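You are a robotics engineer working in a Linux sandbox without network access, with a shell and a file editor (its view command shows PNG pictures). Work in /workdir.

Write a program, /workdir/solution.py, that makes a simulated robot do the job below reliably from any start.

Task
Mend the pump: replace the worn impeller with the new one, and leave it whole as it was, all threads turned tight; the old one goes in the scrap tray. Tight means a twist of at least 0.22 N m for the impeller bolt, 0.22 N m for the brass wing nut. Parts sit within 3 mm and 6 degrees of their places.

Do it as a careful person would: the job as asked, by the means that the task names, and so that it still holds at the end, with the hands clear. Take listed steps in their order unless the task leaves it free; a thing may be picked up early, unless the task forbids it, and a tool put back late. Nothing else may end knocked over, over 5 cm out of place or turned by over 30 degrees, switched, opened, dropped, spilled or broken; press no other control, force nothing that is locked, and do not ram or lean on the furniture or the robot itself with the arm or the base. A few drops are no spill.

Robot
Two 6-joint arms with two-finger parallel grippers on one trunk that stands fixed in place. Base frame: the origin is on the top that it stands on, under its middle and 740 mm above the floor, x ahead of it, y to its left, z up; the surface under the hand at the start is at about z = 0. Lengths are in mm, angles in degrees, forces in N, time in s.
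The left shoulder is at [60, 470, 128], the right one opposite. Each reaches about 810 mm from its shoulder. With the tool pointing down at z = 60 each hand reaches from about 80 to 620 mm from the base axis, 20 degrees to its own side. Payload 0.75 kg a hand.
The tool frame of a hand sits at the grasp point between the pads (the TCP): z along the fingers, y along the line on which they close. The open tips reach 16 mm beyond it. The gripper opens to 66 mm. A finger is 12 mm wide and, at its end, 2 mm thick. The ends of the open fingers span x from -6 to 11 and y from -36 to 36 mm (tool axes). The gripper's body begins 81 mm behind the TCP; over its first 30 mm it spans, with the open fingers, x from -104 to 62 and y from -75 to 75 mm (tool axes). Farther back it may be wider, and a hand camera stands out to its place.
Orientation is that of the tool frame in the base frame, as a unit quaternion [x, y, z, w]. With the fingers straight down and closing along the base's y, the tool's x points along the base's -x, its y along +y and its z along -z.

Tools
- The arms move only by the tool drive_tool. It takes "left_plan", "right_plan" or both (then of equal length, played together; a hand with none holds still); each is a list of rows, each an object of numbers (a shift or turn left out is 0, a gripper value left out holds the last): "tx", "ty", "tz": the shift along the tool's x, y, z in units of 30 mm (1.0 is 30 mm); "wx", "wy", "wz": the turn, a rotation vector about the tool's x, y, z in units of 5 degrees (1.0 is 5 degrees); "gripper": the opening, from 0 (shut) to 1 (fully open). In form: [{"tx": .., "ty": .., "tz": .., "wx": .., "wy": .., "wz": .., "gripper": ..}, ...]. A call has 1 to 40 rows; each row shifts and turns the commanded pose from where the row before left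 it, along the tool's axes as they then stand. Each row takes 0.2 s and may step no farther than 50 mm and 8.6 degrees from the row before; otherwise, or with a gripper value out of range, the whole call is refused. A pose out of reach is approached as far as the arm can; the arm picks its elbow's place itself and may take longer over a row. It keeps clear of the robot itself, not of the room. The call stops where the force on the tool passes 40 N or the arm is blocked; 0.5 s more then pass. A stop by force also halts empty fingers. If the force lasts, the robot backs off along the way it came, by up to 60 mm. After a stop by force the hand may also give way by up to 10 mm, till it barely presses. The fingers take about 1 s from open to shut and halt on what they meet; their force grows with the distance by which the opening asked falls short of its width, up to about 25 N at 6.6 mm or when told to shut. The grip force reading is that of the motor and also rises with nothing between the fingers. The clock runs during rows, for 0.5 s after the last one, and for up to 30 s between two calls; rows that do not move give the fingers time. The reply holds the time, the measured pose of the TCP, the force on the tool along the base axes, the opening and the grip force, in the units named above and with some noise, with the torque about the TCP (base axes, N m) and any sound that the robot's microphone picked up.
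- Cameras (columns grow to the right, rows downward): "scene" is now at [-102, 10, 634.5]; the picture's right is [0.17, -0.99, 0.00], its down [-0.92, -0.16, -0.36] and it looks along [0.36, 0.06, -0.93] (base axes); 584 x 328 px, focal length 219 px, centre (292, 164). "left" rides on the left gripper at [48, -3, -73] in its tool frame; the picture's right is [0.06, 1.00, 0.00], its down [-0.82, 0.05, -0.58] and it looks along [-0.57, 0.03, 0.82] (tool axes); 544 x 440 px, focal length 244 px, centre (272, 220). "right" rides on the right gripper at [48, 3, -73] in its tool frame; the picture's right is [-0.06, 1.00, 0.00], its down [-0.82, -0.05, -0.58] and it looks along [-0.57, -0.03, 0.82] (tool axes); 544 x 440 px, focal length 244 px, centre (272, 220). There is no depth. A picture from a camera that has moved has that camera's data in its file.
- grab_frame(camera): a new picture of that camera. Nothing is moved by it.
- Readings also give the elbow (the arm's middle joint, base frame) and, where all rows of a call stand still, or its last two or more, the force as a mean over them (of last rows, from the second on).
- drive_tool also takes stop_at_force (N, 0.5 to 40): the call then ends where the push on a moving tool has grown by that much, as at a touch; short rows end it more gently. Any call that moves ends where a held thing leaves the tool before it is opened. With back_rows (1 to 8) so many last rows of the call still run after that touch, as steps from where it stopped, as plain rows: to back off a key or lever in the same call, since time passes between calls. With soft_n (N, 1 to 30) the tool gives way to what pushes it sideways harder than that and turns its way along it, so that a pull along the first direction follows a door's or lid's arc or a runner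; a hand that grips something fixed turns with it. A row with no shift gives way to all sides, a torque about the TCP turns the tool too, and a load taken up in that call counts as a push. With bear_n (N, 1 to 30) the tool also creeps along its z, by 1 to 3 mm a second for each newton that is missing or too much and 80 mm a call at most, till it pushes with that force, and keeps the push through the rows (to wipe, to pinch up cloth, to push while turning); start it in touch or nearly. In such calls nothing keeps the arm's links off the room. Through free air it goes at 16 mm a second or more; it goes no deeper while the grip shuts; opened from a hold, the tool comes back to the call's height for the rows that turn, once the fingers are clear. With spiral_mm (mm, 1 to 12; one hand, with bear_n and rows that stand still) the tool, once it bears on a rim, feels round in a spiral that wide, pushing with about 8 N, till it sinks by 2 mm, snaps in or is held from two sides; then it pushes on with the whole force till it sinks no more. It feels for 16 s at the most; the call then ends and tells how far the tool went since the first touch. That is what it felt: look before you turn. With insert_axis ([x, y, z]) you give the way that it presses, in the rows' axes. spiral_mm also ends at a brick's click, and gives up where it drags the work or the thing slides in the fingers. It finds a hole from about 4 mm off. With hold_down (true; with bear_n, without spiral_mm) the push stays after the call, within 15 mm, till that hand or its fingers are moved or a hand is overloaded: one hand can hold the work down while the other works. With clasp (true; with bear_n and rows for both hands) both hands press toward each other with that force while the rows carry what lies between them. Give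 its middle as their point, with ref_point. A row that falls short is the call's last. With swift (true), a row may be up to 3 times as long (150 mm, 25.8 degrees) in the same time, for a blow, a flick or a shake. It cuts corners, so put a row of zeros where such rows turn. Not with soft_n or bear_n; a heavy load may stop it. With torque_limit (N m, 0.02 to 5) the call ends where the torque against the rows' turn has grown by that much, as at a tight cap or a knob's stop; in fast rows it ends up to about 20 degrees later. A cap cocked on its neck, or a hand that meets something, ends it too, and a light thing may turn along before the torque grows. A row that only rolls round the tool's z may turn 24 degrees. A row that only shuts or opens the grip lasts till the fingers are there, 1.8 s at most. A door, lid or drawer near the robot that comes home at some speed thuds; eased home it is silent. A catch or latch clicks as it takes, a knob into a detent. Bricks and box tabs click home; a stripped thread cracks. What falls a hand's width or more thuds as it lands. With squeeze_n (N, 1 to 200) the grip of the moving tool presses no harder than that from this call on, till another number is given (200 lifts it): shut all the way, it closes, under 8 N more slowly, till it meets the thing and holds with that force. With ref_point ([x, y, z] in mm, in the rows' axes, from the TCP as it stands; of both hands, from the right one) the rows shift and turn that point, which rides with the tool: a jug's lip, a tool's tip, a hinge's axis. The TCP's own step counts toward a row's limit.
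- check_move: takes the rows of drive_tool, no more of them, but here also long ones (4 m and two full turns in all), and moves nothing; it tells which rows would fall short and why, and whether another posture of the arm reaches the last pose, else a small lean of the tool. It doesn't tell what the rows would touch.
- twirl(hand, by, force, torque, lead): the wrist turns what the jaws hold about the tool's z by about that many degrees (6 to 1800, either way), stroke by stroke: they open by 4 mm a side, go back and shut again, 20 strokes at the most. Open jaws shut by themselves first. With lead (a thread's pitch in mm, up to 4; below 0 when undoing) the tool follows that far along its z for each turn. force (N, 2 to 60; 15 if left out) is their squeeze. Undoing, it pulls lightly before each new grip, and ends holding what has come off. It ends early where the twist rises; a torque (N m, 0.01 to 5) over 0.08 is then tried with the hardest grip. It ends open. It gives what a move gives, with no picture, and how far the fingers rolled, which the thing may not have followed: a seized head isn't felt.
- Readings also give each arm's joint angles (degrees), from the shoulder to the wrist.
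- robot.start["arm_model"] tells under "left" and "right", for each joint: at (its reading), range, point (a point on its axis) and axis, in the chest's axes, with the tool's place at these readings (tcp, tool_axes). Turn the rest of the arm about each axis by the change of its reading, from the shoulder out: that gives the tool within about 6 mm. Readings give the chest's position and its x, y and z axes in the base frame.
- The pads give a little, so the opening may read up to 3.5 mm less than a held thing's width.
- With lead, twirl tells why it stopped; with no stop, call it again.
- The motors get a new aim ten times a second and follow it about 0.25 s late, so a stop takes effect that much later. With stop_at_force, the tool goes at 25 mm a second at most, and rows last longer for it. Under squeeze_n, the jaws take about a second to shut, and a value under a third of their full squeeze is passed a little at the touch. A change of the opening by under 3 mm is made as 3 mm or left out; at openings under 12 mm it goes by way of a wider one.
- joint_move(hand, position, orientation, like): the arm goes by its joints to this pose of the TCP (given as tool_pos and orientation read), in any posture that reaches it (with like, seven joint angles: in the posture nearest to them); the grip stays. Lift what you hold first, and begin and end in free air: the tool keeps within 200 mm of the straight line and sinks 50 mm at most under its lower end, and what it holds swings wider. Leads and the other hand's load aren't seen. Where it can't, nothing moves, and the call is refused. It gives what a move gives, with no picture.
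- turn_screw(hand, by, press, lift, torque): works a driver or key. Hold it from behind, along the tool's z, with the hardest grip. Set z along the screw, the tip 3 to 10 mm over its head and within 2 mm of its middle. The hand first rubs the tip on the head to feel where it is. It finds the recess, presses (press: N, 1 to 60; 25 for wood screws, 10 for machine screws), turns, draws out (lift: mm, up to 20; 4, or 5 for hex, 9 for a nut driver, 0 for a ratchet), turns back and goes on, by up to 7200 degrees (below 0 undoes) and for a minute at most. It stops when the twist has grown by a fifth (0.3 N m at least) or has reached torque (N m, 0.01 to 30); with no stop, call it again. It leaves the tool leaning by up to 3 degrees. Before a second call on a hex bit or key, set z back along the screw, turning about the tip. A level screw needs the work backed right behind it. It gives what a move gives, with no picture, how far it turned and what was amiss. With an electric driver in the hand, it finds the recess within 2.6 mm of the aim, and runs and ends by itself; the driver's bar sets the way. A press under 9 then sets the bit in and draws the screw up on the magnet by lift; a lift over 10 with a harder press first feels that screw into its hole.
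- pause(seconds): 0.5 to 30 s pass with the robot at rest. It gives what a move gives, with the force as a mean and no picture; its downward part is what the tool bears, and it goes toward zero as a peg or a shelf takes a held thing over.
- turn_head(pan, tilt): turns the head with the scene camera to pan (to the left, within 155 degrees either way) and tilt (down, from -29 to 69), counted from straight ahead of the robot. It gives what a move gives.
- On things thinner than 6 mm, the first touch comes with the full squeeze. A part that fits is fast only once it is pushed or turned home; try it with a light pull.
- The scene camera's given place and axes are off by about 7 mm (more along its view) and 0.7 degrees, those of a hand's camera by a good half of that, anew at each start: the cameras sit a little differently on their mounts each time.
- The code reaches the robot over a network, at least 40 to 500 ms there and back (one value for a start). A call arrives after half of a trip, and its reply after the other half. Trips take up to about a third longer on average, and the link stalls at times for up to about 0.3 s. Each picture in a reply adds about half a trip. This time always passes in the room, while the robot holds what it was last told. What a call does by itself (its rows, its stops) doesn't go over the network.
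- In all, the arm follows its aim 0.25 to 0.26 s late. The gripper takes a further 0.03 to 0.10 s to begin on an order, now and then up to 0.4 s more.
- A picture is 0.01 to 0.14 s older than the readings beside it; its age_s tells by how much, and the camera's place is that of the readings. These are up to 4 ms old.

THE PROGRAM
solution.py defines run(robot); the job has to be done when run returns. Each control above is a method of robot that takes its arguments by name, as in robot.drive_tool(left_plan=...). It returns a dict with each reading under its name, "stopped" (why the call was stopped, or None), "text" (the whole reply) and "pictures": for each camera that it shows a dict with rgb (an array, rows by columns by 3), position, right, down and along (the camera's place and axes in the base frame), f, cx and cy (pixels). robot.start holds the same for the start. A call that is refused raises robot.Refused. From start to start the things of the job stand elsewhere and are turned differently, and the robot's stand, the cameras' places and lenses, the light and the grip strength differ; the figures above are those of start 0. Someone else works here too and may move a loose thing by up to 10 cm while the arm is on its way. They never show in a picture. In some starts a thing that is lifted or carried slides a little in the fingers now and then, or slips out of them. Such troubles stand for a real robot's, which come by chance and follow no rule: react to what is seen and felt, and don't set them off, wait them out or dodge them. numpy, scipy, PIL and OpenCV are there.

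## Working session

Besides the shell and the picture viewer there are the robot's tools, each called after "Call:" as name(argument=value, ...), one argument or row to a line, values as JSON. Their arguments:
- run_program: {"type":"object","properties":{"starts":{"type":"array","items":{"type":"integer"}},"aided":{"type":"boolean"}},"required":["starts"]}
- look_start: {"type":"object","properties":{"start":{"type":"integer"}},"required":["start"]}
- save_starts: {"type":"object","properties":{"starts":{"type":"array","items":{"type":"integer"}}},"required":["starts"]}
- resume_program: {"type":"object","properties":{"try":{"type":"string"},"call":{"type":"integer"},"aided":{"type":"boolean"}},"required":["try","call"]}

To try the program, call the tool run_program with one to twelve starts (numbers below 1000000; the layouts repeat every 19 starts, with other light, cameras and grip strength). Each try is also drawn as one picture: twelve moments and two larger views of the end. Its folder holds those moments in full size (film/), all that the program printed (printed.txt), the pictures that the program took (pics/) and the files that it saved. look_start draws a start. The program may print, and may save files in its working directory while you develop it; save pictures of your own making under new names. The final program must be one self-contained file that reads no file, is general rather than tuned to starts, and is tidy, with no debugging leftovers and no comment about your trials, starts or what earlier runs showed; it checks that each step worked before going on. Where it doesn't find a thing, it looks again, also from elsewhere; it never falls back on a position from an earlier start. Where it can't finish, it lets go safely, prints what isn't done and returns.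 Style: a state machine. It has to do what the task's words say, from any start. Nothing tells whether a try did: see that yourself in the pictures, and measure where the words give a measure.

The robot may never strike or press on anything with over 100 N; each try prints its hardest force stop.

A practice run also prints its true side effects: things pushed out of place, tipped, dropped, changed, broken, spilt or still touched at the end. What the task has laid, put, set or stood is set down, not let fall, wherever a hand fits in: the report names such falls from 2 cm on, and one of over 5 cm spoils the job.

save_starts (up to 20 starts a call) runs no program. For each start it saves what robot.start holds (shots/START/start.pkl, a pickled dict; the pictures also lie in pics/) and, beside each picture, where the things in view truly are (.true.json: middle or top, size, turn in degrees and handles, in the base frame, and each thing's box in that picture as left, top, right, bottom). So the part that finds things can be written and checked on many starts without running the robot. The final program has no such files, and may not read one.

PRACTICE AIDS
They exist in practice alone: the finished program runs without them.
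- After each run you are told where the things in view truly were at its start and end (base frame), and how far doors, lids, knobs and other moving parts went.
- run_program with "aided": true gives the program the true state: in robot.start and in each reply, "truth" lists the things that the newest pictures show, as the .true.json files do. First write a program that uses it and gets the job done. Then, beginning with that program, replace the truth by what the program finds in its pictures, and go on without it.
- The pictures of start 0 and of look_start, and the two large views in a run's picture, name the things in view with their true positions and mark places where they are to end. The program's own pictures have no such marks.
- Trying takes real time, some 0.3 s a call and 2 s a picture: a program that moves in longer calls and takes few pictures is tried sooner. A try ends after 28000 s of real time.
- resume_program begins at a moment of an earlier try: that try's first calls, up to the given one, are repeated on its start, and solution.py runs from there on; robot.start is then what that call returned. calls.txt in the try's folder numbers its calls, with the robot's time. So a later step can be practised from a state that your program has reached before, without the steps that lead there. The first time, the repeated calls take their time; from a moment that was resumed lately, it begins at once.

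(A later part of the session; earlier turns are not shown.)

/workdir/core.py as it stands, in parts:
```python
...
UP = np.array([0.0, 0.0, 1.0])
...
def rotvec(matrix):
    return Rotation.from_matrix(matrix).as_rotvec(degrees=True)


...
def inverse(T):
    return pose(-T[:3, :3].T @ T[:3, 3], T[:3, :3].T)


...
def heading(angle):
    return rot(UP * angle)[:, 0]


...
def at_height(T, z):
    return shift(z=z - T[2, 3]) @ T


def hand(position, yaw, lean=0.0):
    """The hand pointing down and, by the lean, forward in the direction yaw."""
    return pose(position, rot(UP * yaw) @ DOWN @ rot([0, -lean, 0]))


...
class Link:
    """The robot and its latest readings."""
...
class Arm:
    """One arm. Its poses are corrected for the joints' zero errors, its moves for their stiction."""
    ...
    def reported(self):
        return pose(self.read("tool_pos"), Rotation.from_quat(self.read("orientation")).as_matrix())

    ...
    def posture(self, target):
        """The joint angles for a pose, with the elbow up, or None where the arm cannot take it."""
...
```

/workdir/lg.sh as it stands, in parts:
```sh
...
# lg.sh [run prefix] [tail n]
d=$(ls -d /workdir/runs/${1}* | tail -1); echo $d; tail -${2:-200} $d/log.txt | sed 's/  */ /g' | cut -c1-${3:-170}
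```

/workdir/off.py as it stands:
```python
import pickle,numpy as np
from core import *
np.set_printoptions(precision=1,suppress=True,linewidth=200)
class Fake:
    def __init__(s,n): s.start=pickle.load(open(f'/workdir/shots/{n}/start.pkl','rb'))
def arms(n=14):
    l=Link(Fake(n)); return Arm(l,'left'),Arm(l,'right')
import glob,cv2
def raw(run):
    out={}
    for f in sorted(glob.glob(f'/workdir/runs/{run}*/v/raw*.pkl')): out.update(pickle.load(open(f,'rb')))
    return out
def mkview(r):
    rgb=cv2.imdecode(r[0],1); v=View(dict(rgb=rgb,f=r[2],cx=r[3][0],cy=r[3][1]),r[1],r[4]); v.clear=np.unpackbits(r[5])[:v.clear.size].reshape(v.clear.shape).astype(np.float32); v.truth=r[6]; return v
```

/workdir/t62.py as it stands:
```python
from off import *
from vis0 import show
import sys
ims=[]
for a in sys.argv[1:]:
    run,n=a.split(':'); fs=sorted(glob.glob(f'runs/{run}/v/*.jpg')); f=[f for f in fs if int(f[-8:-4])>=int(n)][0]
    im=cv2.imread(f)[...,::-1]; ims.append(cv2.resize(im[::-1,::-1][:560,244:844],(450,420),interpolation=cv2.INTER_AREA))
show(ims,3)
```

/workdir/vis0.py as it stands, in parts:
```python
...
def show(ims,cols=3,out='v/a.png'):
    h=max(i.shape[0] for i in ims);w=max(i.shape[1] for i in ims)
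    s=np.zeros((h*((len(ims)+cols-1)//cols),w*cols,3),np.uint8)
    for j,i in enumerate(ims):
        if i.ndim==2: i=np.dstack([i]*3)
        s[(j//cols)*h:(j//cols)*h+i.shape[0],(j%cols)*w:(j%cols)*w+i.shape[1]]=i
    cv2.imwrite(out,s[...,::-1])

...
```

View /workdir/v/a.png

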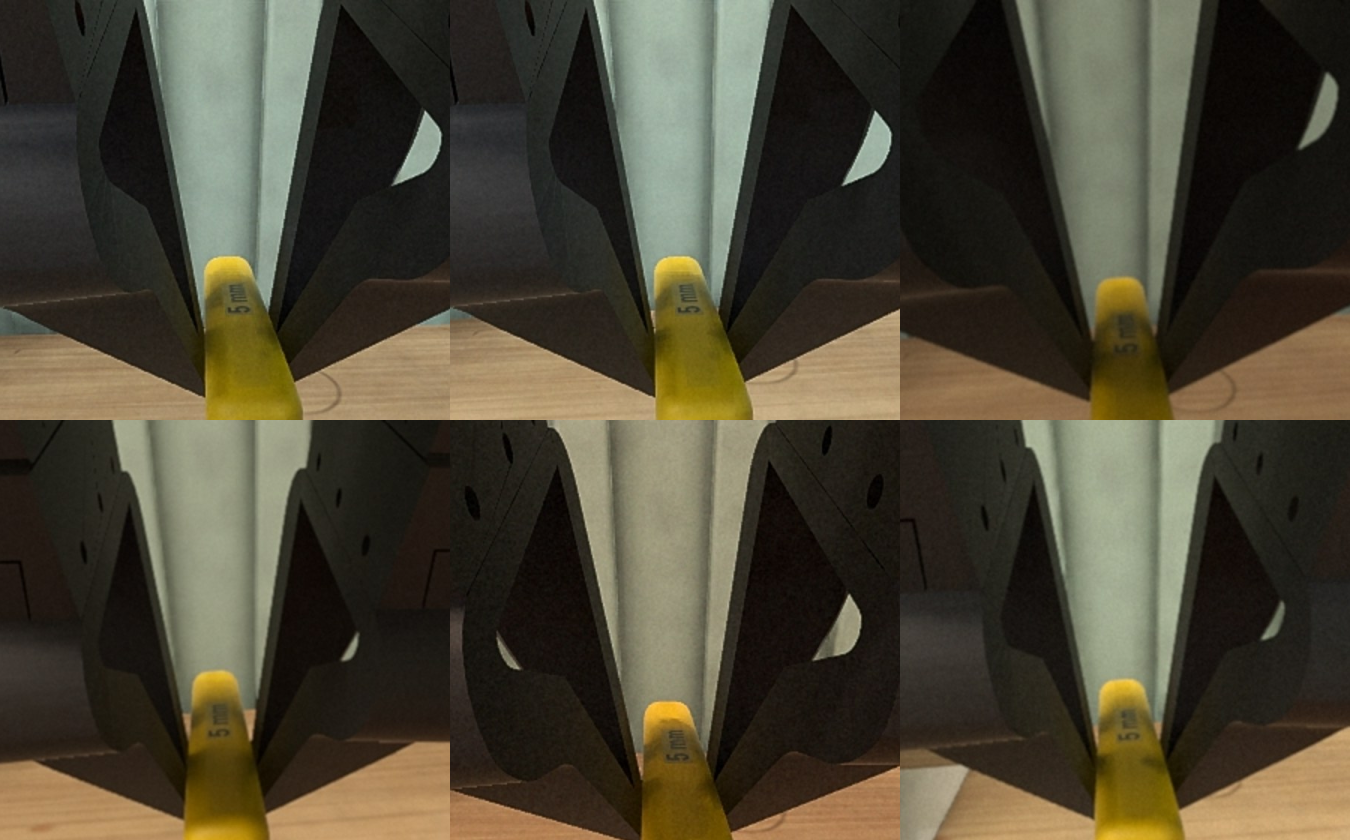

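```bash
cd /workdir; export OMP_NUM_THREADS=1; sed -i 's/\[:560,244:844\],(450,420)/[460:880,320:770],(450,420)/' t62.py; python3 t62.py 052_start0:427 052_start0:429 052_start4:418 052_start11:529 052_start1:1002 052_start12:412
```

```text
(no output)
```

View /workdir/v/a.png

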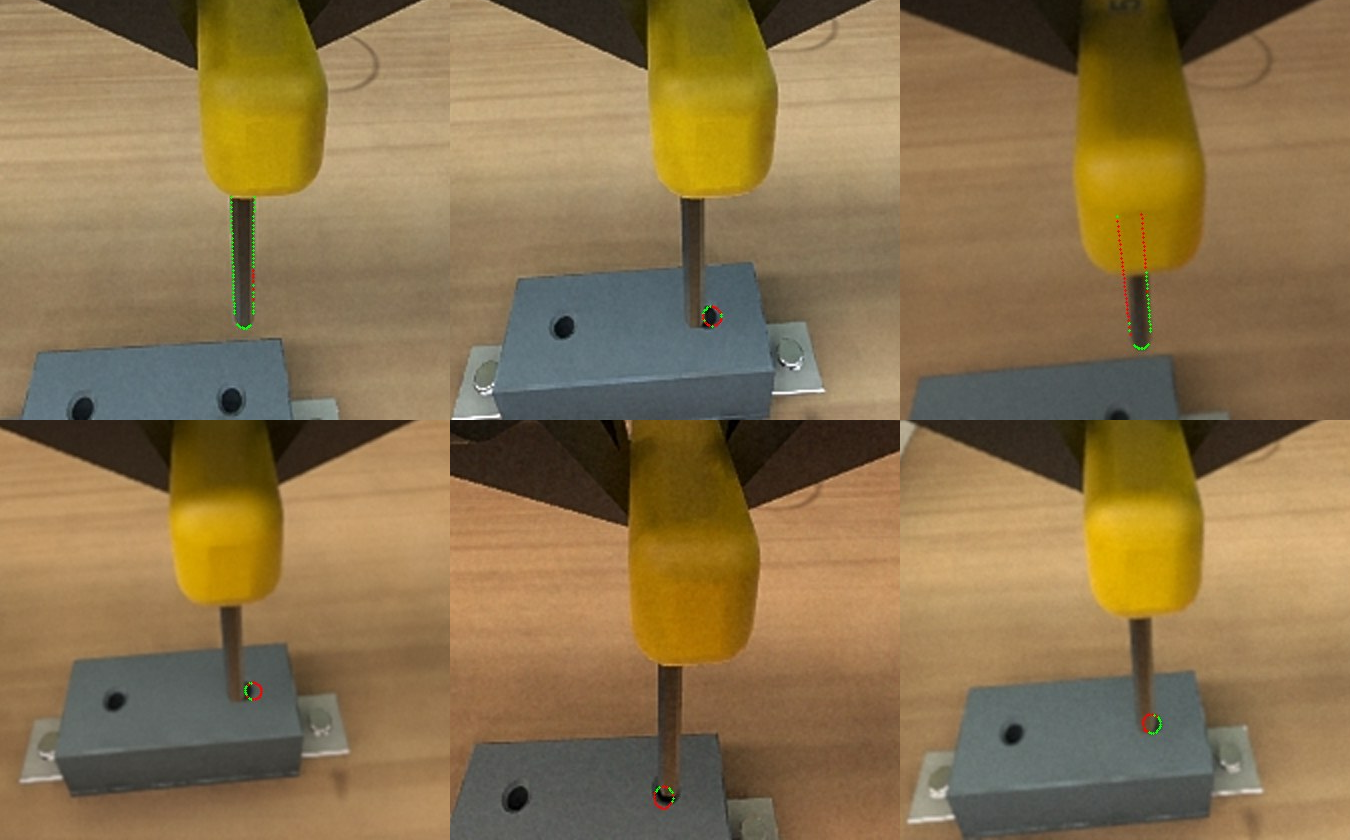

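```bash
cd /workdir; export OMP_NUM_THREADS=1; for s in 0 1 3 8 9 12; do echo "-- $s"; awk '/== lift_worn/{p=1} /== (seat_new)/{p=0} p' runs/052_start$s/log.txt | grep -vE "best|glide" | sed 's/  */ /g' | cut -c1-110 | head -14; done > /tmp/o.txt; cat /tmp/o.txt; cat > t63.py <<'E'
from off import *
from vis0 import show
import sys
ims=[]
for s in (0,1,3,8,9,12):
    run=f'052_start{s}'; n=int(sorted(glob.glob(f'runs/{run}/cp*scrap*'))[0].split('/cp')[1][:4]); fs=sorted(glob.glob(f'runs/{run}/v/*.jpg')); f=[f for f in fs if int(f[-8:-4])>n][0]
    im=cv2.imread(f)[...,::-1]; ims.append(cv2.resize(im[::-1,::-1],(544,440),interpolation=cv2.INTER_AREA)); R=raw(run); print(s,[t['centre'] for t in R[int(f[-8:-4])][6] if 'tray' in t['name']])
show(ims,3)
E
python3 t63.py
```

```text
-- 0
== lift_worn_impeller call 632 t 903.4
 spot scrap tray [ 17.99 -211.72 22. ] 1.03
 see worn impeller [135.9 95.71 99.22] 90 0.3 d [-0.08 -1.97 1.22] 2.09
 see worn impeller [135.95 95.97 100.23] 90 0.3 d [0.06 0.26 1. ] 2.08
 see worn impeller [135.72 95.96 99.53] 90 0.4 d [-0.24 -0.02 -0.7 ] 1.9
== scrap_worn_impeller call 665 t 937.9
 see worn impeller [ 19.53 -211.78 63.13] 105 1.9 d [-0.14 0.65 -0.17] 2.11
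 see scrap tray [ 13.96 -217.56 3.96] 9 0.0 d [-4.03 -5.84 -0.04] 1.31
 see worn impeller [ 12.78 -216.73 3.79] 105 0.2 d [-0.62 -0.57 -0.63] 2.07
-- 1
== lift_worn_impeller call 629 t 904.1
 spot scrap tray [ 28.76 -226.07 22. ] 1.05
 see worn impeller [133.31 98.69 99.4 ] 90 0.4 d [ 0.57 -1.05 1.4 ] 1.94
 see worn impeller [133.56 98.57 100.27] 90 0.5 d [ 0.26 -0.12 0.88] 2.09
 see worn impeller [133.53 98.43 99.71] 90 0.6 d [-0.03 -0.14 -0.57] 2.03
== scrap_worn_impeller call 666 t 943.0
 see worn impeller [ 30.78 -226.29 61.73] 105 0.8 d [-0.05 -0.02 -0.09] 2.17
 see scrap tray [ 26.44 -236.6 3.96] 7 0.0 d [ -2.32 -10.53 -0.04] 1.31
 see worn impeller [ 26.6 -234.43 2.9 ] 105 0.4 d [-0.14 0.19 -1.34] 2.09
-- 3
== lift_worn_impeller call 600 t 759.7
 spot scrap tray [ 127.68 -289.73 22. ] 1.0
 see worn impeller [189.15 43.19 98.93] 90 0.6 d [ 1.41 -2.34 0.93] 2.02
 see worn impeller [188.46 43.09 99.43] 90 0.8 d [-0.69 -0.1 0.5 ] 2.02
 see worn impeller [188.55 43.11 99.14] 90 0.9 d [ 0.09 0.02 -0.29] 2.0
== scrap_worn_impeller call 643 t 794.8
 see worn impeller [ 126.46 -291.02 61.75] 120 1.5 d [-0.02 0.12 -0.12] 2.01
 see scrap tray [ 117.67 -296.93 3.97] 72 0.0 d [-10.01 -7.2 -0.03] 1.33
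 see worn impeller [ 107.31 -288.24 11.45] 121 0.2 d [-9.19 9.46 2.17] 0.41
 spot worn impeller [ 101.21 -304.25 15.28] 0.72
 see worn impeller [ 100.44 -300.8 4.68] -108 0.8 d [-0.78 3.45 -4.61] 1.88
-- 8
== lift_worn_impeller call 572 t 761.1
 spot scrap tray [ 85.84 -267.15 22. ] 1.06
 see worn impeller [137.56 98.14 99.29] 91 0.4 d [-0.32 -1.72 1.29] 1.98
 see worn impeller [137.78 98.2 99.75] 91 0.5 d [0.22 0.05 0.47] 2.01
 see worn impeller [138.34 97.54 99.09] 91 0.5 d [ 0.56 -0.66 -0.66] 2.0
== scrap_worn_impeller call 607 t 792.2
 see worn impeller [ 85.75 -266.43 58.42] 105 2.0 d [-0.06 0.61 -3.81] 2.04
 see scrap tray [ 85.9 -276.35 3.92] -1 0.0 d [ 0.06 -9.2 -0.08] 1.35
 see worn impeller [ 73.42 -287.42 3.37] 105 0.5 d [-12.31 -8.32 -2.66] 0.49
 spot worn impeller [ 84.09 -300.66 12.03] 0.7
 see worn impeller [ 84.74 -298.19 2.17] -104 0.1 d [ 0.65 2.47 -3.87] 1.84
TROUBLE the worn impeller is not in the tray
== scrap_worn_impeller call 654 t 834.0
 see worn impeller [ 85.94 -298.13 1.83] -104 0.4 d [ 1.21 0.06 -0.33] 1.86
-- 9
== lift_worn_impeller call 697 t 917.5
 spot scrap tray [ 224.62 -290.35 22. ] 1.04
 see worn impeller [191.51 50.25 100.32] 89 1.1 d [-0.95 -1.44 2.32] 1.9
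 see worn impeller [191.35 50.17 99.2 ] 89 1.2 d [-0.15 -0.08 -1.11] 1.9
 see worn impeller [191.24 49.59 102.12] 89 0.9 d [-0.11 -0.58 2.92] 0.88
TROUBLE the worn impeller is not where it was expected
== lift_worn_impeller call 727 t 942.4
 spot scrap tray [ 224.57 -290.23 22. ] 1.04
 see worn impeller [191.96 50.09 99.88] 89 1.2 d [ 0.61 -0.08 0.67] 1.83
 see worn impeller [191.77 49.77 99.5 ] 89 1.2 d [-0.2 -0.32 -0.38] 1.88
 see worn impeller [191.21 49.76 100.26] 89 1.1 d [-0.56 -0.01 0.76] 1.71
== scrap_worn_impeller call 775 t 987.2
 see worn impeller [ 220.11 -289.79 56.66] 60 3.2 d [ 0.74 0.9 -3.31] 1.69
 see scrap tray [ 210.94 -297.38 3.86] -3 0.0 d [-13.63 -7.15 -0.14] 1.38
-- 12
== lift_worn_impeller call 616 t 843.9
 spot scrap tray [ 105.79 -259.77 22. ] 1.05
 see worn impeller [187.03 50.2 100.2 ] 90 1.0 d [-0.36 -1.91 2.2 ] 1.82
 see worn impeller [186.98 49.92 100.39] 90 1.2 d [-0.05 -0.28 0.19] 1.92
 see worn impeller [186.64 50.09 100.03] 90 1.2 d [-0.34 0.16 -0.37] 2.01
== scrap_worn_impeller call 658 t 881.6
 see worn impeller [ 107.29 -262.93 60.79] 105 1.2 d [-0.11 -0.02 0.09] 1.88
 see scrap tray [ 95.92 -303.06 3.89] 75 0.0 d [ -9.87 -43.29 -0.11] 1.36
TROUBLE the worn impeller stops 16 mm above its place
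== scrap_worn_impeller call 675 t 899.7
 see worn impeller [ 103.09 -311.6 57.15] 150 3.2 d [ 4.68 -4.66 -3.24] 0.78
TROUBLE the worn impeller is not where it was expected
== scrap_worn_impeller call 696 t 928.7
 see worn impeller [ 102.03 -313.29 60.87] 150 2.8 d [ 4.74 -4.67 -3.19] 0.62Traceback (most recent call last):
  File "/workdir/t63.py", line 7, in <module>
    im=cv2.imread(f)[...,::-1]; ims.append(cv2.resize(im[::-1,::-1],(544,440),interpolation=cv2.INTER_AREA)); R=raw(run); print(s,[t['centre'] for t in R[int(f[-8:-4])][6] if 'tray' in t['name']])
                                                                                                                                   ~^^^^^^^^^^
KeyError: 'centre'
```

View /workdir/v/a.png

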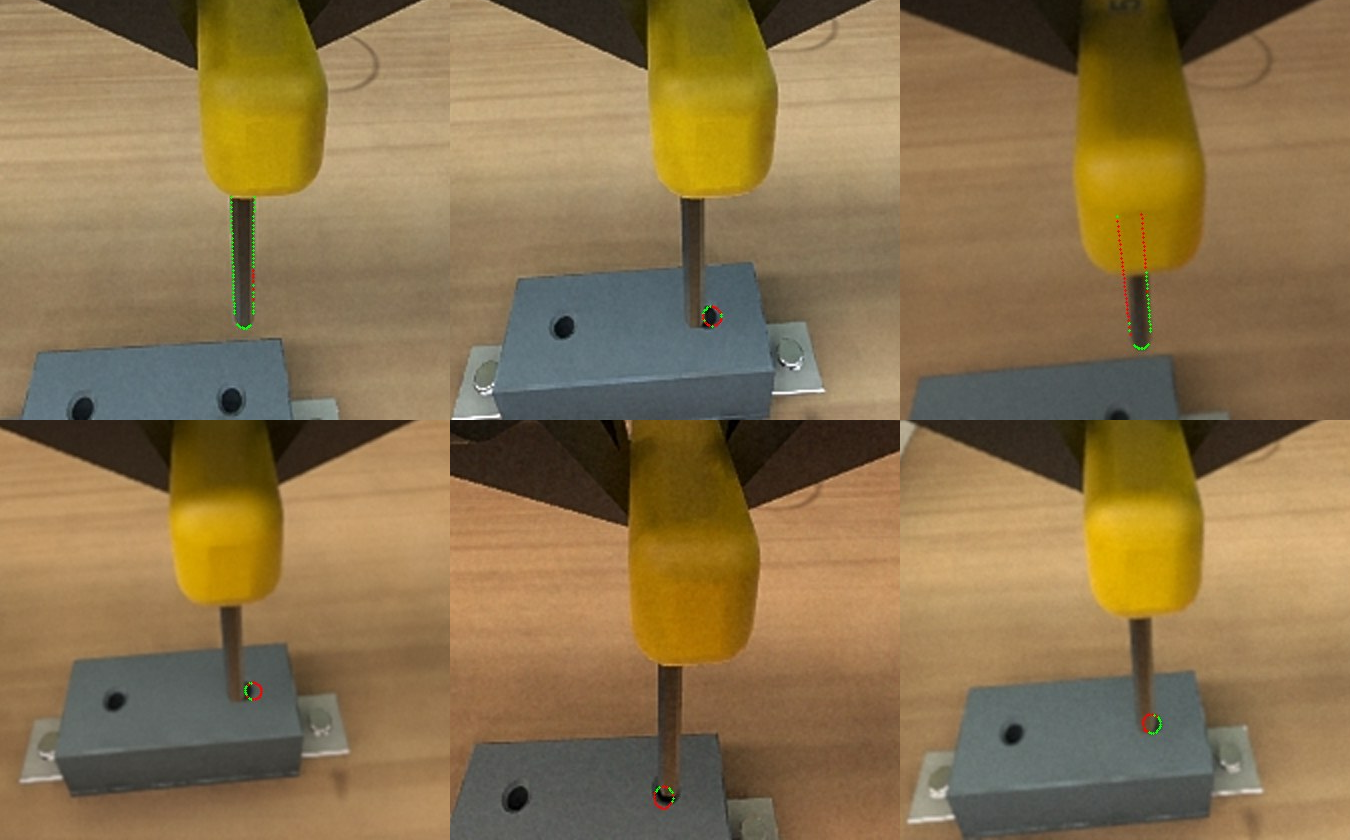

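```bash
cd /workdir; export OMP_NUM_THREADS=1; sed -i "s/\[t\['centre'\] for t in/[t for t in/" t63.py; python3 t63.py | cut -c1-200
```

```text
0 [{'name': 'scrap tray', 'top': [17.0, -212.0, 4.0], 'size': [116.0, 116.0], 'yaw': 100.0}, {'name': 'scrap tray', 'centre': [17.0, -212.0, 15.0], 'size': [125.0, 125.0, 30.0], 'yaw': -80.0, 'tilt': 
1 [{'name': 'scrap tray', 'top': [31.0, -227.0, 4.0], 'size': [116.0, 116.0], 'yaw': 98.0}, {'name': 'scrap tray', 'centre': [31.0, -227.0, 15.0], 'size': [125.0, 125.0, 30.0], 'yaw': -82.0, 'tilt': 0
3 [{'name': 'scrap tray', 'top': [119.0, -295.0, 4.0], 'size': [116.0, 116.0], 'yaw': 72.0}, {'name': 'scrap tray', 'centre': [119.0, -295.0, 15.0], 'size': [125.0, 125.0, 30.0], 'yaw': -108.0, 'tilt'
8 [{'name': 'scrap tray', 'top': [84.0, -267.0, 4.0], 'size': [116.0, 116.0], 'yaw': 91.0}, {'name': 'scrap tray', 'centre': [84.0, -267.0, 15.0], 'size': [125.0, 125.0, 30.0], 'yaw': -89.0, 'tilt': 0
9 [{'name': 'scrap tray', 'top': [214.0, -297.0, 4.0], 'size': [116.0, 116.0], 'yaw': 88.0}, {'name': 'scrap tray', 'centre': [214.0, -297.0, 15.0], 'size': [125.0, 125.0, 30.0], 'yaw': -92.0, 'tilt':
12 [{'name': 'scrap tray', 'top': [109.0, -264.0, 4.0], 'size': [116.0, 116.0], 'yaw': 78.0}, {'name': 'scrap tray', 'centre': [109.0, -264.0, 15.0], 'size': [125.0, 125.0, 30.0], 'yaw': -102.0, 'tilt
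```

View /workdir/v/a.png

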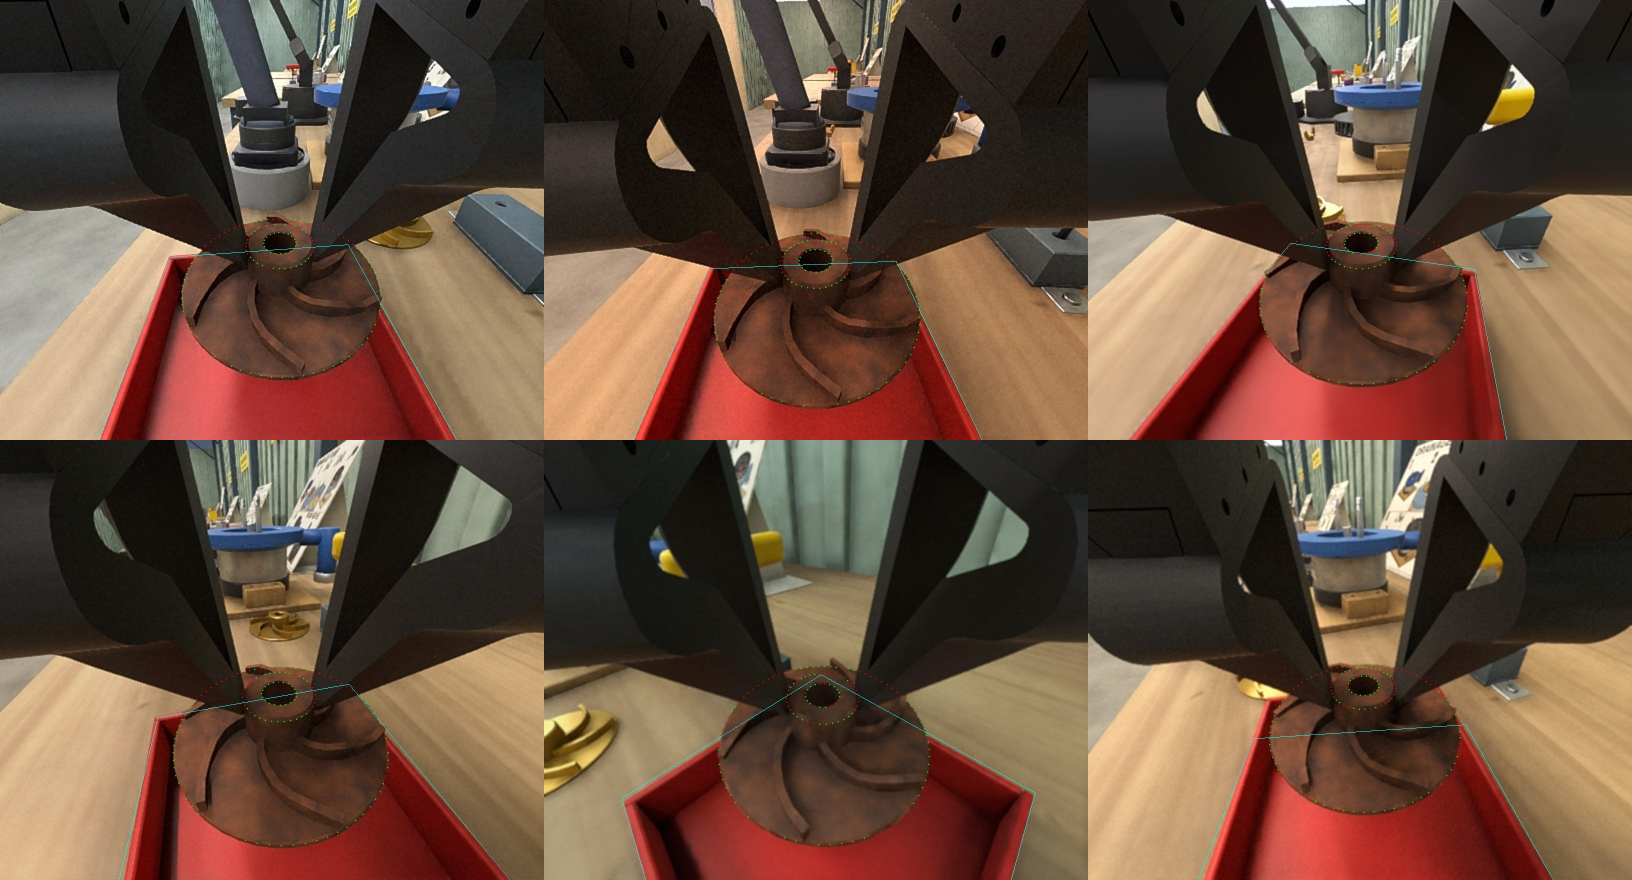

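```bash
cd /workdir; export OMP_NUM_THREADS=1; for s in 3 8 0; do echo "-- $s"; awk '/== scrap_worn/{p=1} /== (seat_new)/{p=0} p' runs/052_start$s/log.txt | sed 's/  */ /g' | cut -c1-170 | head -9; done; cat > t63.py <<'E'
from off import *
from vis0 import show
import sys
ims=[]
for s in (3,8,0):
    run=f'052_start{s}'; n=int(sorted(glob.glob(f'runs/{run}/cp*scrap*'))[0].split('/cp')[1][:4]); fs=sorted(glob.glob(f'runs/{run}/v/*.jpg')); f=[f for f in fs if int(f[-8:-4])>n][1]
    im=cv2.imread(f)[...,::-1]; ims.append(cv2.resize(im[::-1,::-1],(544,440),interpolation=cv2.INTER_AREA)); R=raw(run); print(s,[(t['name'],t['centre'],t['yaw']) for t in R[int(f[-8:-4])][6] if ('tray' in t['name'] or 'worn' in t['name']) and 'centre' in t])
show(ims,3)
E
python3 t63.py
```

```text
-- 3
== scrap_worn_impeller call 643 t 794.8
 best 1.08 90
 see worn impeller [ 126.46 -291.02 61.75] 120 1.5 d [-0.02 0.12 -0.12] 2.01
 see scrap tray [ 117.67 -296.93 3.97] 72 0.0 d [-10.01 -7.2 -0.03] 1.33
 glide 30 5.1 1.2 [[-1.0, -0.9, -1.0, -1.0, -1.1], [0.8, 0.8, 0.8, 0.8, 0.9], [5.4, 5.4, 5.4, 5.3, 5.3]]
 see worn impeller [ 107.31 -288.24 11.45] 121 0.2 d [-9.19 9.46 2.17] 0.41
 spot worn impeller [ 101.21 -304.25 15.28] 0.72
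 see worn impeller [ 100.44 -300.8 4.68] -108 0.8 d [-0.78 3.45 -4.61] 1.88
-- 8
== scrap_worn_impeller call 607 t 792.2
 best 3.76 80
 see worn impeller [ 85.75 -266.43 58.42] 105 2.0 d [-0.06 0.61 -3.81] 2.04
 see scrap tray [ 85.9 -276.35 3.92] -1 0.0 d [ 0.06 -9.2 -0.08] 1.35
 glide 41 6.7 2.0 [[-2.5, -2.6, -2.6, -2.7, -2.8], [-0.3, -0.2, -0.2, -0.2, -0.2], [2.3, 2.2, 2.2, 2.2, 2.1]]
 see worn impeller [ 73.42 -287.42 3.37] 105 0.5 d [-12.31 -8.32 -2.66] 0.49
 spot worn impeller [ 84.09 -300.66 12.03] 0.7
 see worn impeller [ 84.74 -298.19 2.17] -104 0.1 d [ 0.65 2.47 -3.87] 1.84
TROUBLE the worn impeller is not in the tray
-- 0
== scrap_worn_impeller call 665 t 937.9
 best 6.05 97
 see worn impeller [ 19.53 -211.78 63.13] 105 1.9 d [-0.14 0.65 -0.17] 2.11
 see scrap tray [ 13.96 -217.56 3.96] 9 0.0 d [-4.03 -5.84 -0.04] 1.31
 glide 22 5.7 13.2 [[0.3, 0.9, 1.1, 1.3, 1.5], [-0.5, -0.6, -0.6, 0.2, 0.3], [2.6, 1.3, 0.8, 0.7, 0.5]]
 see worn impeller [ 12.78 -216.73 3.79] 105 0.2 d [-0.62 -0.57 -0.63] 2.07
3 [('worn impeller', [103.0, -296.0, 14.0], -58.0), ('scrap tray', [119.0, -295.0, 15.0], -108.0)]
8 [('worn impeller', [83.0, -295.0, 14.0], -77.0), ('scrap tray', [84.0, -276.0, 15.0], -89.0)]
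0 [('worn impeller', [17.0, -214.0, 14.0], -75.0), ('scrap tray', [17.0, -211.0, 15.0], -80.0)]
```

View /workdir/v/a.png

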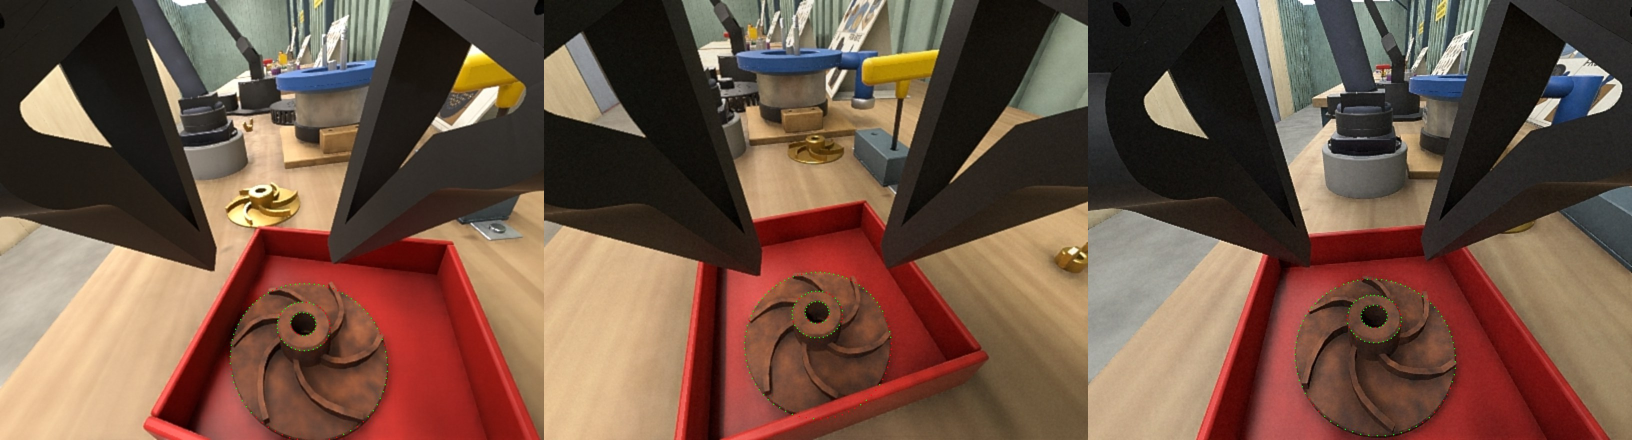

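```bash
cd /workdir; for s in 0 3 9; do echo "-- $s"; awk '/== start_nut/{p=1} p' runs/052_start$s/log.txt | grep -vE "best|tight " | sed 's/  */ /g' | cut -c1-170 | head -19; done; grep -h "check_move" -r runs/*/calls.txt | head -3; grep -l check_move *.py | head
```

```text
-- 0
== start_nut call 1055 t 1440.0
 see left wing nut [ 18.23 273.54 1.23] -134 0.0 d [ 0.41 -0.83 0.01] 1.33
 see left wing nut [ 17.77 273.65 1.17] -134 0.0 d [-0.46 0.11 -0.06] 1.32
 glide 11 6.9 5.5 [[0.4, 0.3, -0.2, -0.8, -0.6], [0.0, -0.0, 0.2, 0.0, 0.1], [4.6, 4.4, 3.3, 2.3, 0.6]]
 see left wing nut [ 17.84 273.78 0.93] -134 0.0 d [ 0.07 0.13 -0.23] 1.29
 glide 9 10.6 10.5 [[-2.2, -1.2, -1.0, -0.3, 0.7], [-0.5, -0.6, -0.6, -0.7, -0.8], [-11.8, -8.5, -5.4, -1.5, 0.8]]
 see strainer [135.09 96.94 143.47] 91 0.6 d [-0.89 -0.73 1.53] 1.89
 see left wing nut [137.39 162.82 177.71] 43 1.7 d [ 0.98 1.44 -1.87] 1.32
 glide 20 5.7 11.5 [[0.2, -0.3, -0.2, -0.1, 0.0], [0.7, 0.3, 0.2, 0.2, 0.2], [1.5, -0.2, -0.7, -0.9, -1.1]]
== tighten_nut call 1101 t 1495.5
 glide 5 4.25 4.1 [[2.1, 2.2, 2.6, 2.6, 1.9], [-1.2, -1.3, 0.3, 0.4, 0.3], [2.1, 2.2, 2.1, 1.4, 0.5]]
 missed 10.7
TROUBLE the fingers have missed the left wing nut
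== tighten_nut call 1110 t 1510.0
 see strainer [135.44 97.88 143.56] 91 0.4 d [-0.54 0.21 1.62] 1.54
 see left wing nut [137.18 149.79 149.87] -94 0.2 d [ 2.47 -10.09 -1.46] 0.65
TROUBLE the left wing nut is not where it was expected
== tighten_nut call 1118 t 1523.8
 see strainer [135.68 97.32 142.28] 91 0.1 d [-0.3 -0.36 0.34] 1.64
-- 3
== start_nut call 1063 t 1250.7
 see left wing nut [ 36.22 199.01 -0.44] -117 0.0 d [ 0.22 -0.27 -0.13] 1.31
 see left wing nut [ 36.39 198.75 -0.45] -118 0.0 d [ 0.17 -0.26 -0.01] 1.33
 glide 12 5.8 6.1 [[-0.2, 0.5, 0.3, 0.3, 0.4], [-0.5, -0.5, -0.3, -0.4, -0.2], [4.6, 3.6, 2.8, 2.2, 0.7]]
 see left wing nut [ 36.89 199.03 -0.41] -117 0.1 d [0.51 0.28 0.04] 1.32
 glide 10 8.6 8.3 [[-1.9, -1.3, -0.3, -1.0, 0.1], [0.4, 0.1, -0.0, 0.1, 0.1], [-10.1, -8.3, -5.2, -2.7, 0.4]]
 see strainer [187.47 45.97 142.41] 90 0.7 d [-0.27 0.44 0.58] 1.6
 see left wing nut [187.2 108.2 179.45] 45 2.6 d [ 0.3 1.61 -1.89] 1.29
 glide 22 5.0 11.8 [[-0.7, -0.4, -0.2, -0.2, -0.2], [0.1, -0.2, -0.2, -0.2, -0.3], [0.9, 0.0, -0.5, -0.5, -0.6]]
== tighten_nut call 1113 t 1299.2
 screw 12 -0.08 14.9 [-0.71 0.5 18.31] 
 screw 11 -0.04 14.9 [-0.84 0.31 19.23] 
 screw 10 -0.04 14.8 [-0.62 0.4 19.75] 
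 glide 8 4.5 4.5 [[-0.4, 0.1, 0.7, 1.2, 0.7], [0.4, 0.5, 0.0, -0.1, 0.0], [1.8, 1.6, 1.6, 1.3, 0.2]]
 screw 9 -0.05 14.8 [ 0.1 1.59 17.33] 
 glide 5 5.7 5.7 [[-0.5, -0.4, -0.4, -1.0, -1.1], [-0.6, -0.6, -0.6, -0.6, -0.6], [-1.9, -1.9, -1.9, -1.7, -0.6]]
 screw 8 -0.09 14.8 [-0.12 1. 19.87] 
 glide 6 3.65 4.4 [[0.2, 0.8, 1.5, 0.9, 0.3], [0.4, 0.3, 0.5, 0.1, 0.4], [2.4, 2.3, 2.3, 0.8, -0.8]]
 screw 7 -0.09 14.8 [ 0. 1.53 17.1 ] 
-- 9
== start_nut call 1189 t 1457.8
 see left wing nut [ 51.78 228.29 -0.51] -119 0.0 d [ 0.1 0.02 -0.16] 1.32
 see left wing nut [ 52.03 228.36 -0.68] -119 0.1 d [ 0.25 0.07 -0.18] 1.33
 glide 14 6.2 6.1 [[0.0, 0.3, 0.3, 0.3, -0.5], [-0.5, 0.0, 0.2, 0.3, 0.1], [3.9, 3.5, 1.9, 1.4, -0.3]]
 see left wing nut [ 51.96 228.17 -0.3 ] -119 0.1 d [-0.07 -0.19 0.38] 1.31
 glide 10 9.3 9.3 [[-0.7, 0.1, -0.3, 0.2, 0.3], [-0.6, -0.5, -0.5, -0.7, -0.5], [-9.8, -8.3, -5.6, -2.0, 1.1]]
 see strainer [193.03 50.31 144.03] 89 0.3 d [ 0.58 -1.39 1.99] 1.59
 see left wing nut [195.9 116.4 184.46] 51 1.4 d [ 0.57 1.13 -1.69] 1.33
 glide 23 5.4 14.9 [[-1.0, -1.0, -1.6, -1.6, -1.6], [-0.2, -0.2, -0.2, -0.2, -0.2], [-0.7, -1.1, -1.7, -1.8, -1.8]]
== tighten_nut call 1242 t 1508.3
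 screw 12 -0.01 14.6 [-1.06 -0.15 17.7 ] 
 screw 11 -0.03 14.6 [-1.08 0.06 18.69] 
 screw 10 -0.03 14.6 [-0.69 0.05 19.65] 
 glide 5 3.6 3.6 [[-1.4, -0.9, -0.4, 0.0, 0.2], [0.9, 0.9, 0.9, 0.7, 0.7], [1.3, 1.2, 1.1, 1.0, 0.5]]
 screw 9 -0.0 14.6 [ 0.51 1.66 19.45] 
 screw 8 -0.09 14.6 [-0.31 1.01 19.59] 
 screw 7 -0.05 14.6 [ 0.41 1.86 19.6 ] 
 glide 7 5.6 5.6 [[-0.6, -0.1, 0.5, 1.2, 0.9], [-0.2, -0.1, -0.1, -0.2, 0.0], [1.1, 1.1, 1.2, 0.9, 0.1]]
 screw 6 -0.06 14.6 [ 0.04 1.54 17.55] 
```

```bash
cd /workdir; export OMP_NUM_THREADS=1; sed -n '1099,1111p' runs/052_start0/calls.txt | tr '\n' ';'; cat > t64.py <<'E'
from off import *
from vis0 import show
import sys
ims=[]
for a in sys.argv[1:]:
    run,n=a.split(':'); fs=sorted(glob.glob(f'runs/{run}/v/*.jpg')); f=[f for f in fs if int(f[-8:-4])>=int(n)][0]
    im=cv2.imread(f)[...,::-1]; ims.append(im[::-1,::-1][340:800,300:790]); R=raw(run); print(f,[(t['name'][:9],t['centre'],t['yaw'],t['tilt']) for t in R[int(f[-8:-4])][6] or [] if 'nut' in t['name'] and 'centre' in t])
show(ims,3)
E
python3 t64.py 052_start0:1081 052_start0:1111 052_start3:1089
```

```text
1099 1493.7 s drive_tool;1100 1494.6 s drive_tool;1101 1495.5 s drive_tool;1102 1499.6 s drive_tool;1103 1500.5 s drive_tool;1104 1502.0 s drive_tool;1105 1504.6 s drive_tool;1106 1505.5 s drive_tool;1107 1506.4 s drive_tool;1108 1507.4 s drive_tool;1109 1508.3 s drive_tool;1110 1510.0 s drive_tool;1111 1511.0 s drive_tool;runs/052_start0/v/1082.jpg [('brass win', [141.0, 163.0, 190.0], -137.0, 1), ('brass win', [215.0, -282.0, 12.0], 29.0, 0)]
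runs/052_start0/v/1118.jpg [('brass win', [150.0, 144.0, 149.0], 48.0, 115), ('brass win', [215.0, -282.0, 12.0], 29.0, 0)]
runs/052_start3/v/1092.jpg [('brass win', [190.0, 109.0, 193.0], -135.0, 1), ('brass win', [315.0, -333.0, 12.0], 1.0, 0)]
```

View /workdir/v/a.png

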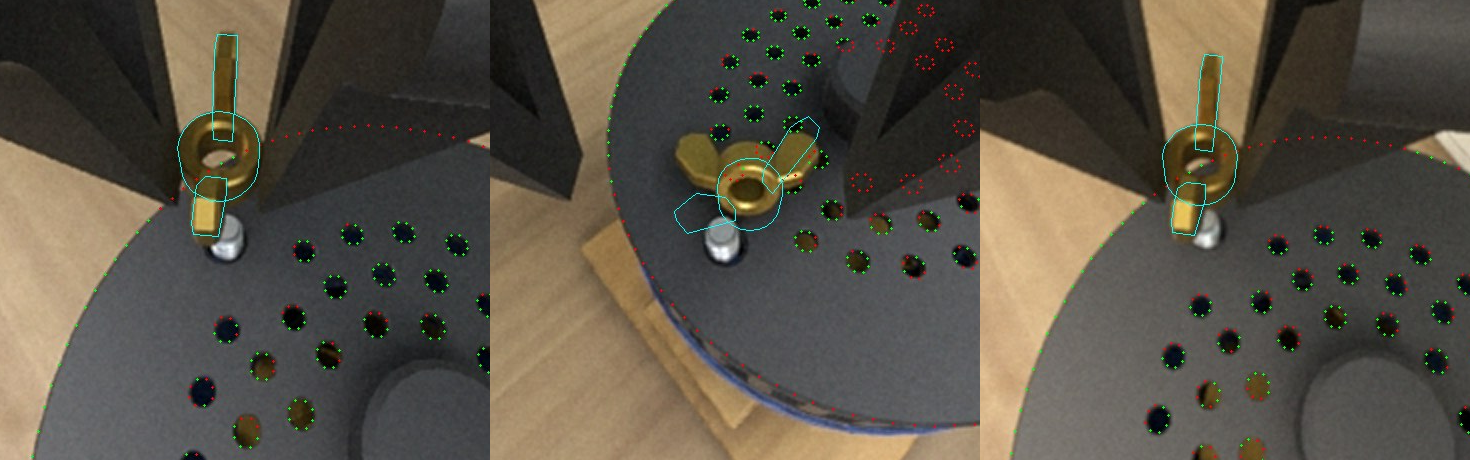

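```bash
cd /workdir; export OMP_NUM_THREADS=1; grep parking runs/052_start9/log.txt; grep "right wing" runs/052_start9/log.txt | sed 's/  */ /g' | cut -c1-150; tail -16 runs/052_start2/log.txt | sed 's/  */ /g' | cut -c1-150; cat > t65.py <<'E'
from off import *
for run,nm in (('052_start9','nut'),('052_start2','strainer')):
    R=raw(run); last=None
    for n in sorted(R):
        c=[(t['centre'],t['yaw'],t['tilt']) for t in R[n][6] or [] if nm in t['name'] and 'centre' in t and (nm!='nut' or t['centre'][1]<-100)]
        if c and c!=last: print(run,n,c); last=c
R=raw('052_start0'); print([t for t in R[1082][6] if 'strainer' in t['name']]); R=raw('052_start3'); print([t for t in R[1092][6] if 'strainer' in t['name']])
E
python3 t65.py; grep -h "^== " runs/052_start9/log.txt | tr '\n' ' ' | sed 's/== //g; s/call //g'
```

```text
parking [148. 272.   0.] [272. 368.   0.] [  44. -244.    0.]
parking [228. 272.   0.] [ 52. 228.   0.] [  48. -248.    0.]
 see right wing nut [191.28 -11.51 144.15] -91 0.0 d [ 0.44 -0.19 -0.59] 1.33
 see right wing nut [191.68 -11.27 143.75] -90 0.0 d [ 0.4 0.24 -0.4 ] 1.32
 see right wing nut [191.39 -11.49 143.45] -90 0.1 d [-0.29 -0.22 -0.3 ] 1.33
 see right wing nut [ 50.61 -250.81 31.37] 79 0.5 d [ 0.16 -1.65 0.98] 1.34
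 see right wing nut [ 49.72 -247.25 0.8 ] 78 0.0 d [1.47 0.95 0.05] 1.33
 see right wing nut [ 50.64 -243.5 -1.62] 77 0.1 d [ 0.93 3.75 -2.43] 0.0
 spot right wing nut [ 48.92 -248.05 12.8 ] 0.0
TROUBLE the right wing nut is not to be seen
 see right wing nut [ 51.03 -243.63 -1.76] 71 0.0 d [ 1.32 3.62 -2.57] 0.0
 spot right wing nut [ 48.92 -248.05 12.8 ] 0.0
TROUBLE the right wing nut is not to be seen
 see right wing nut [ 50.66 -243.63 -1.37] 76 0.0 d [ 0.95 3.62 -2.17] 0.0
 spot right wing nut [ 48.92 -248.05 12.8 ] 0.0
TROUBLE the right wing nut is not to be seen
== park_strainer call 326 t 534.3
 best 23.02 -90
 STOP stopped in row 7 (left hand): the held thing left the tool; the commanded pose is now the measured one
TROUBLE stopped in row 7 (left hand): the held thing left the tool; the commanded pose is now the measured one
== park_strainer call 327 t 537.2
 best 24.92 -74
 see strainer [186.46 56.6 135.04] 86 2.7 d [-3.09 6.38 -7.83] 0.3
 spot strainer [ 72.35 37.04 136.88] 0.14
TROUBLE the strainer is not to be seen
== park_strainer call 335 t 554.8
 best 24.92 -74
 see strainer [187.63 57.47 133.94] 84 2.4 d [-1.92 7.25 -8.94] 0.34
 spot strainer [ 78.55 39.38 136.88] 0.12
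TROUBLE the strainer is not to be seen
== park_strainer call 343 t 571.4
end call 343 t 571.4
052_start9 236 [([53.0, -253.0, 43.0], 79.0, 1)]
052_start9 259 [([51.0, -250.0, 12.0], 78.0, 0)]
052_start9 1337 [([-1.0, -197.0, 12.0], 66.0, 0)]
052_start2 6 [([190.0, 50.0, 134.0], -90.0, 0)]
052_start2 316 [([189.0, 50.0, 134.0], -90.0, 0)]
052_start2 335 [([173.0, 309.0, 26.0], 110.0, 180)]
[{'name': 'pump strainer', 'centre': [140.0, 100.0, 134.0], 'size': [164.0, 164.0, 52.0], 'yaw': -89.0, 'tilt': 0, 'foot_top_z': [108.0, 160.0]}]
[{'name': 'pump strainer', 'centre': [190.0, 50.0, 134.0], 'size': [164.0, 164.0, 52.0], 'yaw': -90.0, 'tilt': 0, 'foot_top_z': [108.0, 160.0]}]
look_over_bench 0 t 0.0 calibrate_cameras 6 t 10.1 survey_pump 12 t 29.2 undo_nut 24 t 55.9 park_nut 117 t 196.4 undo_nut 144 t 228.7 park_nut 234 t 363.1 lift_strainer 260 t 390.8 park_strainer 294 t 420.1 take_key 319 t 446.2 loosen_bolt 359 t 478.9 loosen_bolt 410 t 547.3 loosen_bolt 476 t 636.1 return_key 534 t 714.9 return_key 538 t 724.1 undo_bolt 605 t 782.8 lift_worn_impeller 697 t 917.5 lift_worn_impeller 727 t 942.4 scrap_worn_impeller 775 t 987.2 seat_new_impeller 808 t 1019.8 check_new_impeller 880 t 1080.0 start_bolt 883 t 1087.1 screw_bolt 904 t 1105.5 take_key 962 t 1214.5 tighten_bolt 1001 t 1246.0 tighten_bolt 1014 t 1274.6 return_key 1076 t 1359.2 seat_strainer 1123 t 1403.4 start_nut 1189 t 1457.8 tighten_nut 1242 t 1508.3 start_nut 1334 t 1663.5 start_nut 1337 t 1669.4 start_nut 1345 t 1684.8 start_nut 1353 t 1700.1 
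```

```bash
cd /workdir; cp -r src src_052; cat > solution.py <<'E'
import sys; sys.path.insert(0,'/workdir')
from core import *
def run(robot):
    link=Link(robot); arm=Arm(link,'right'); f=open('log.txt','w')
    names=("tx","ty","tz","wx","wy","wz")
    def row(A,B):
        s=inverse(A)@B; return dict(zip(names,map(float,np.r_[s[:3,3]/30,rotvec(s[:3,:3])/5])))
    H=arm.reported()
    for lean in (22,0):
      for r in (150,180,200,220,250):
        for d in (0,30,60,90,-60):
            p=arm.shoulder*[1,1,0]+r*heading(70)+UP*14
            T=hand(p,70+d,lean); M=hand([300,-400,300],35,lean)
            t=robot.check_move(right_plan=[row(H,M),row(M,at_height(T,215)),row(at_height(T,215),T)])['text']
            print(lean,r,d,arm.posture(T) is not None,t.replace('\n',' ')[:420],file=f,flush=True)
E
echo
```

```text
(no output)
```

Call:
run_program(
  starts=[3],
  aided=true,
)

```text
start 3: the program ran to its end; ended at 3 s after 50 calls; force stops 0; side effects: none; picture: runs/053_start3/film.png
truly, at the start (base frame, mm): new impeller middle [77.0, -139.0, 10.0], turned -162.0 degrees; pump strainer middle [190.0, 50.0, 134.0], turned -90.0 degrees; brass wing nut middle [190.0, 112.0, 154.0], turned -90.0 degrees; brass wing nut middle [190.0, -12.0, 154.0], turned -90.0 degrees; worn impeller middle [190.0, 50.0, 108.0], turned -90.0 degrees; scrap tray top [119.0, -295.0, 4.0], turned 72.0 degrees; yellow hex key middle [259.0, -186.0, 62.0], turned 0.0 degrees; leaflet middle [478.0, 157.0, 133.0], turned -101.0 degrees; scrap tray middle [119.0, -295.0, 15.0], turned -108.0 degrees
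truly, at the end (base frame, mm): new impeller middle [77.0, -139.0, 10.0], turned -162.0 degrees; pump strainer middle [190.0, 50.0, 134.0], turned -90.0 degrees; brass wing nut middle [190.0, 112.0, 154.0], turned -90.0 degrees; brass wing nut middle [190.0, -12.0, 154.0], turned -90.0 degrees; worn impeller middle [190.0, 50.0, 108.0], turned -90.0 degrees; scrap tray top [119.0, -295.0, 4.0], turned 72.0 degrees; yellow hex key middle [259.0, -186.0, 62.0], turned 0.0 degrees; leaflet middle [478.0, 157.0, 133.0], turned -101.0 degrees; scrap tray middle [119.0, -295.0, 15.0], turned -108.0 degrees
```

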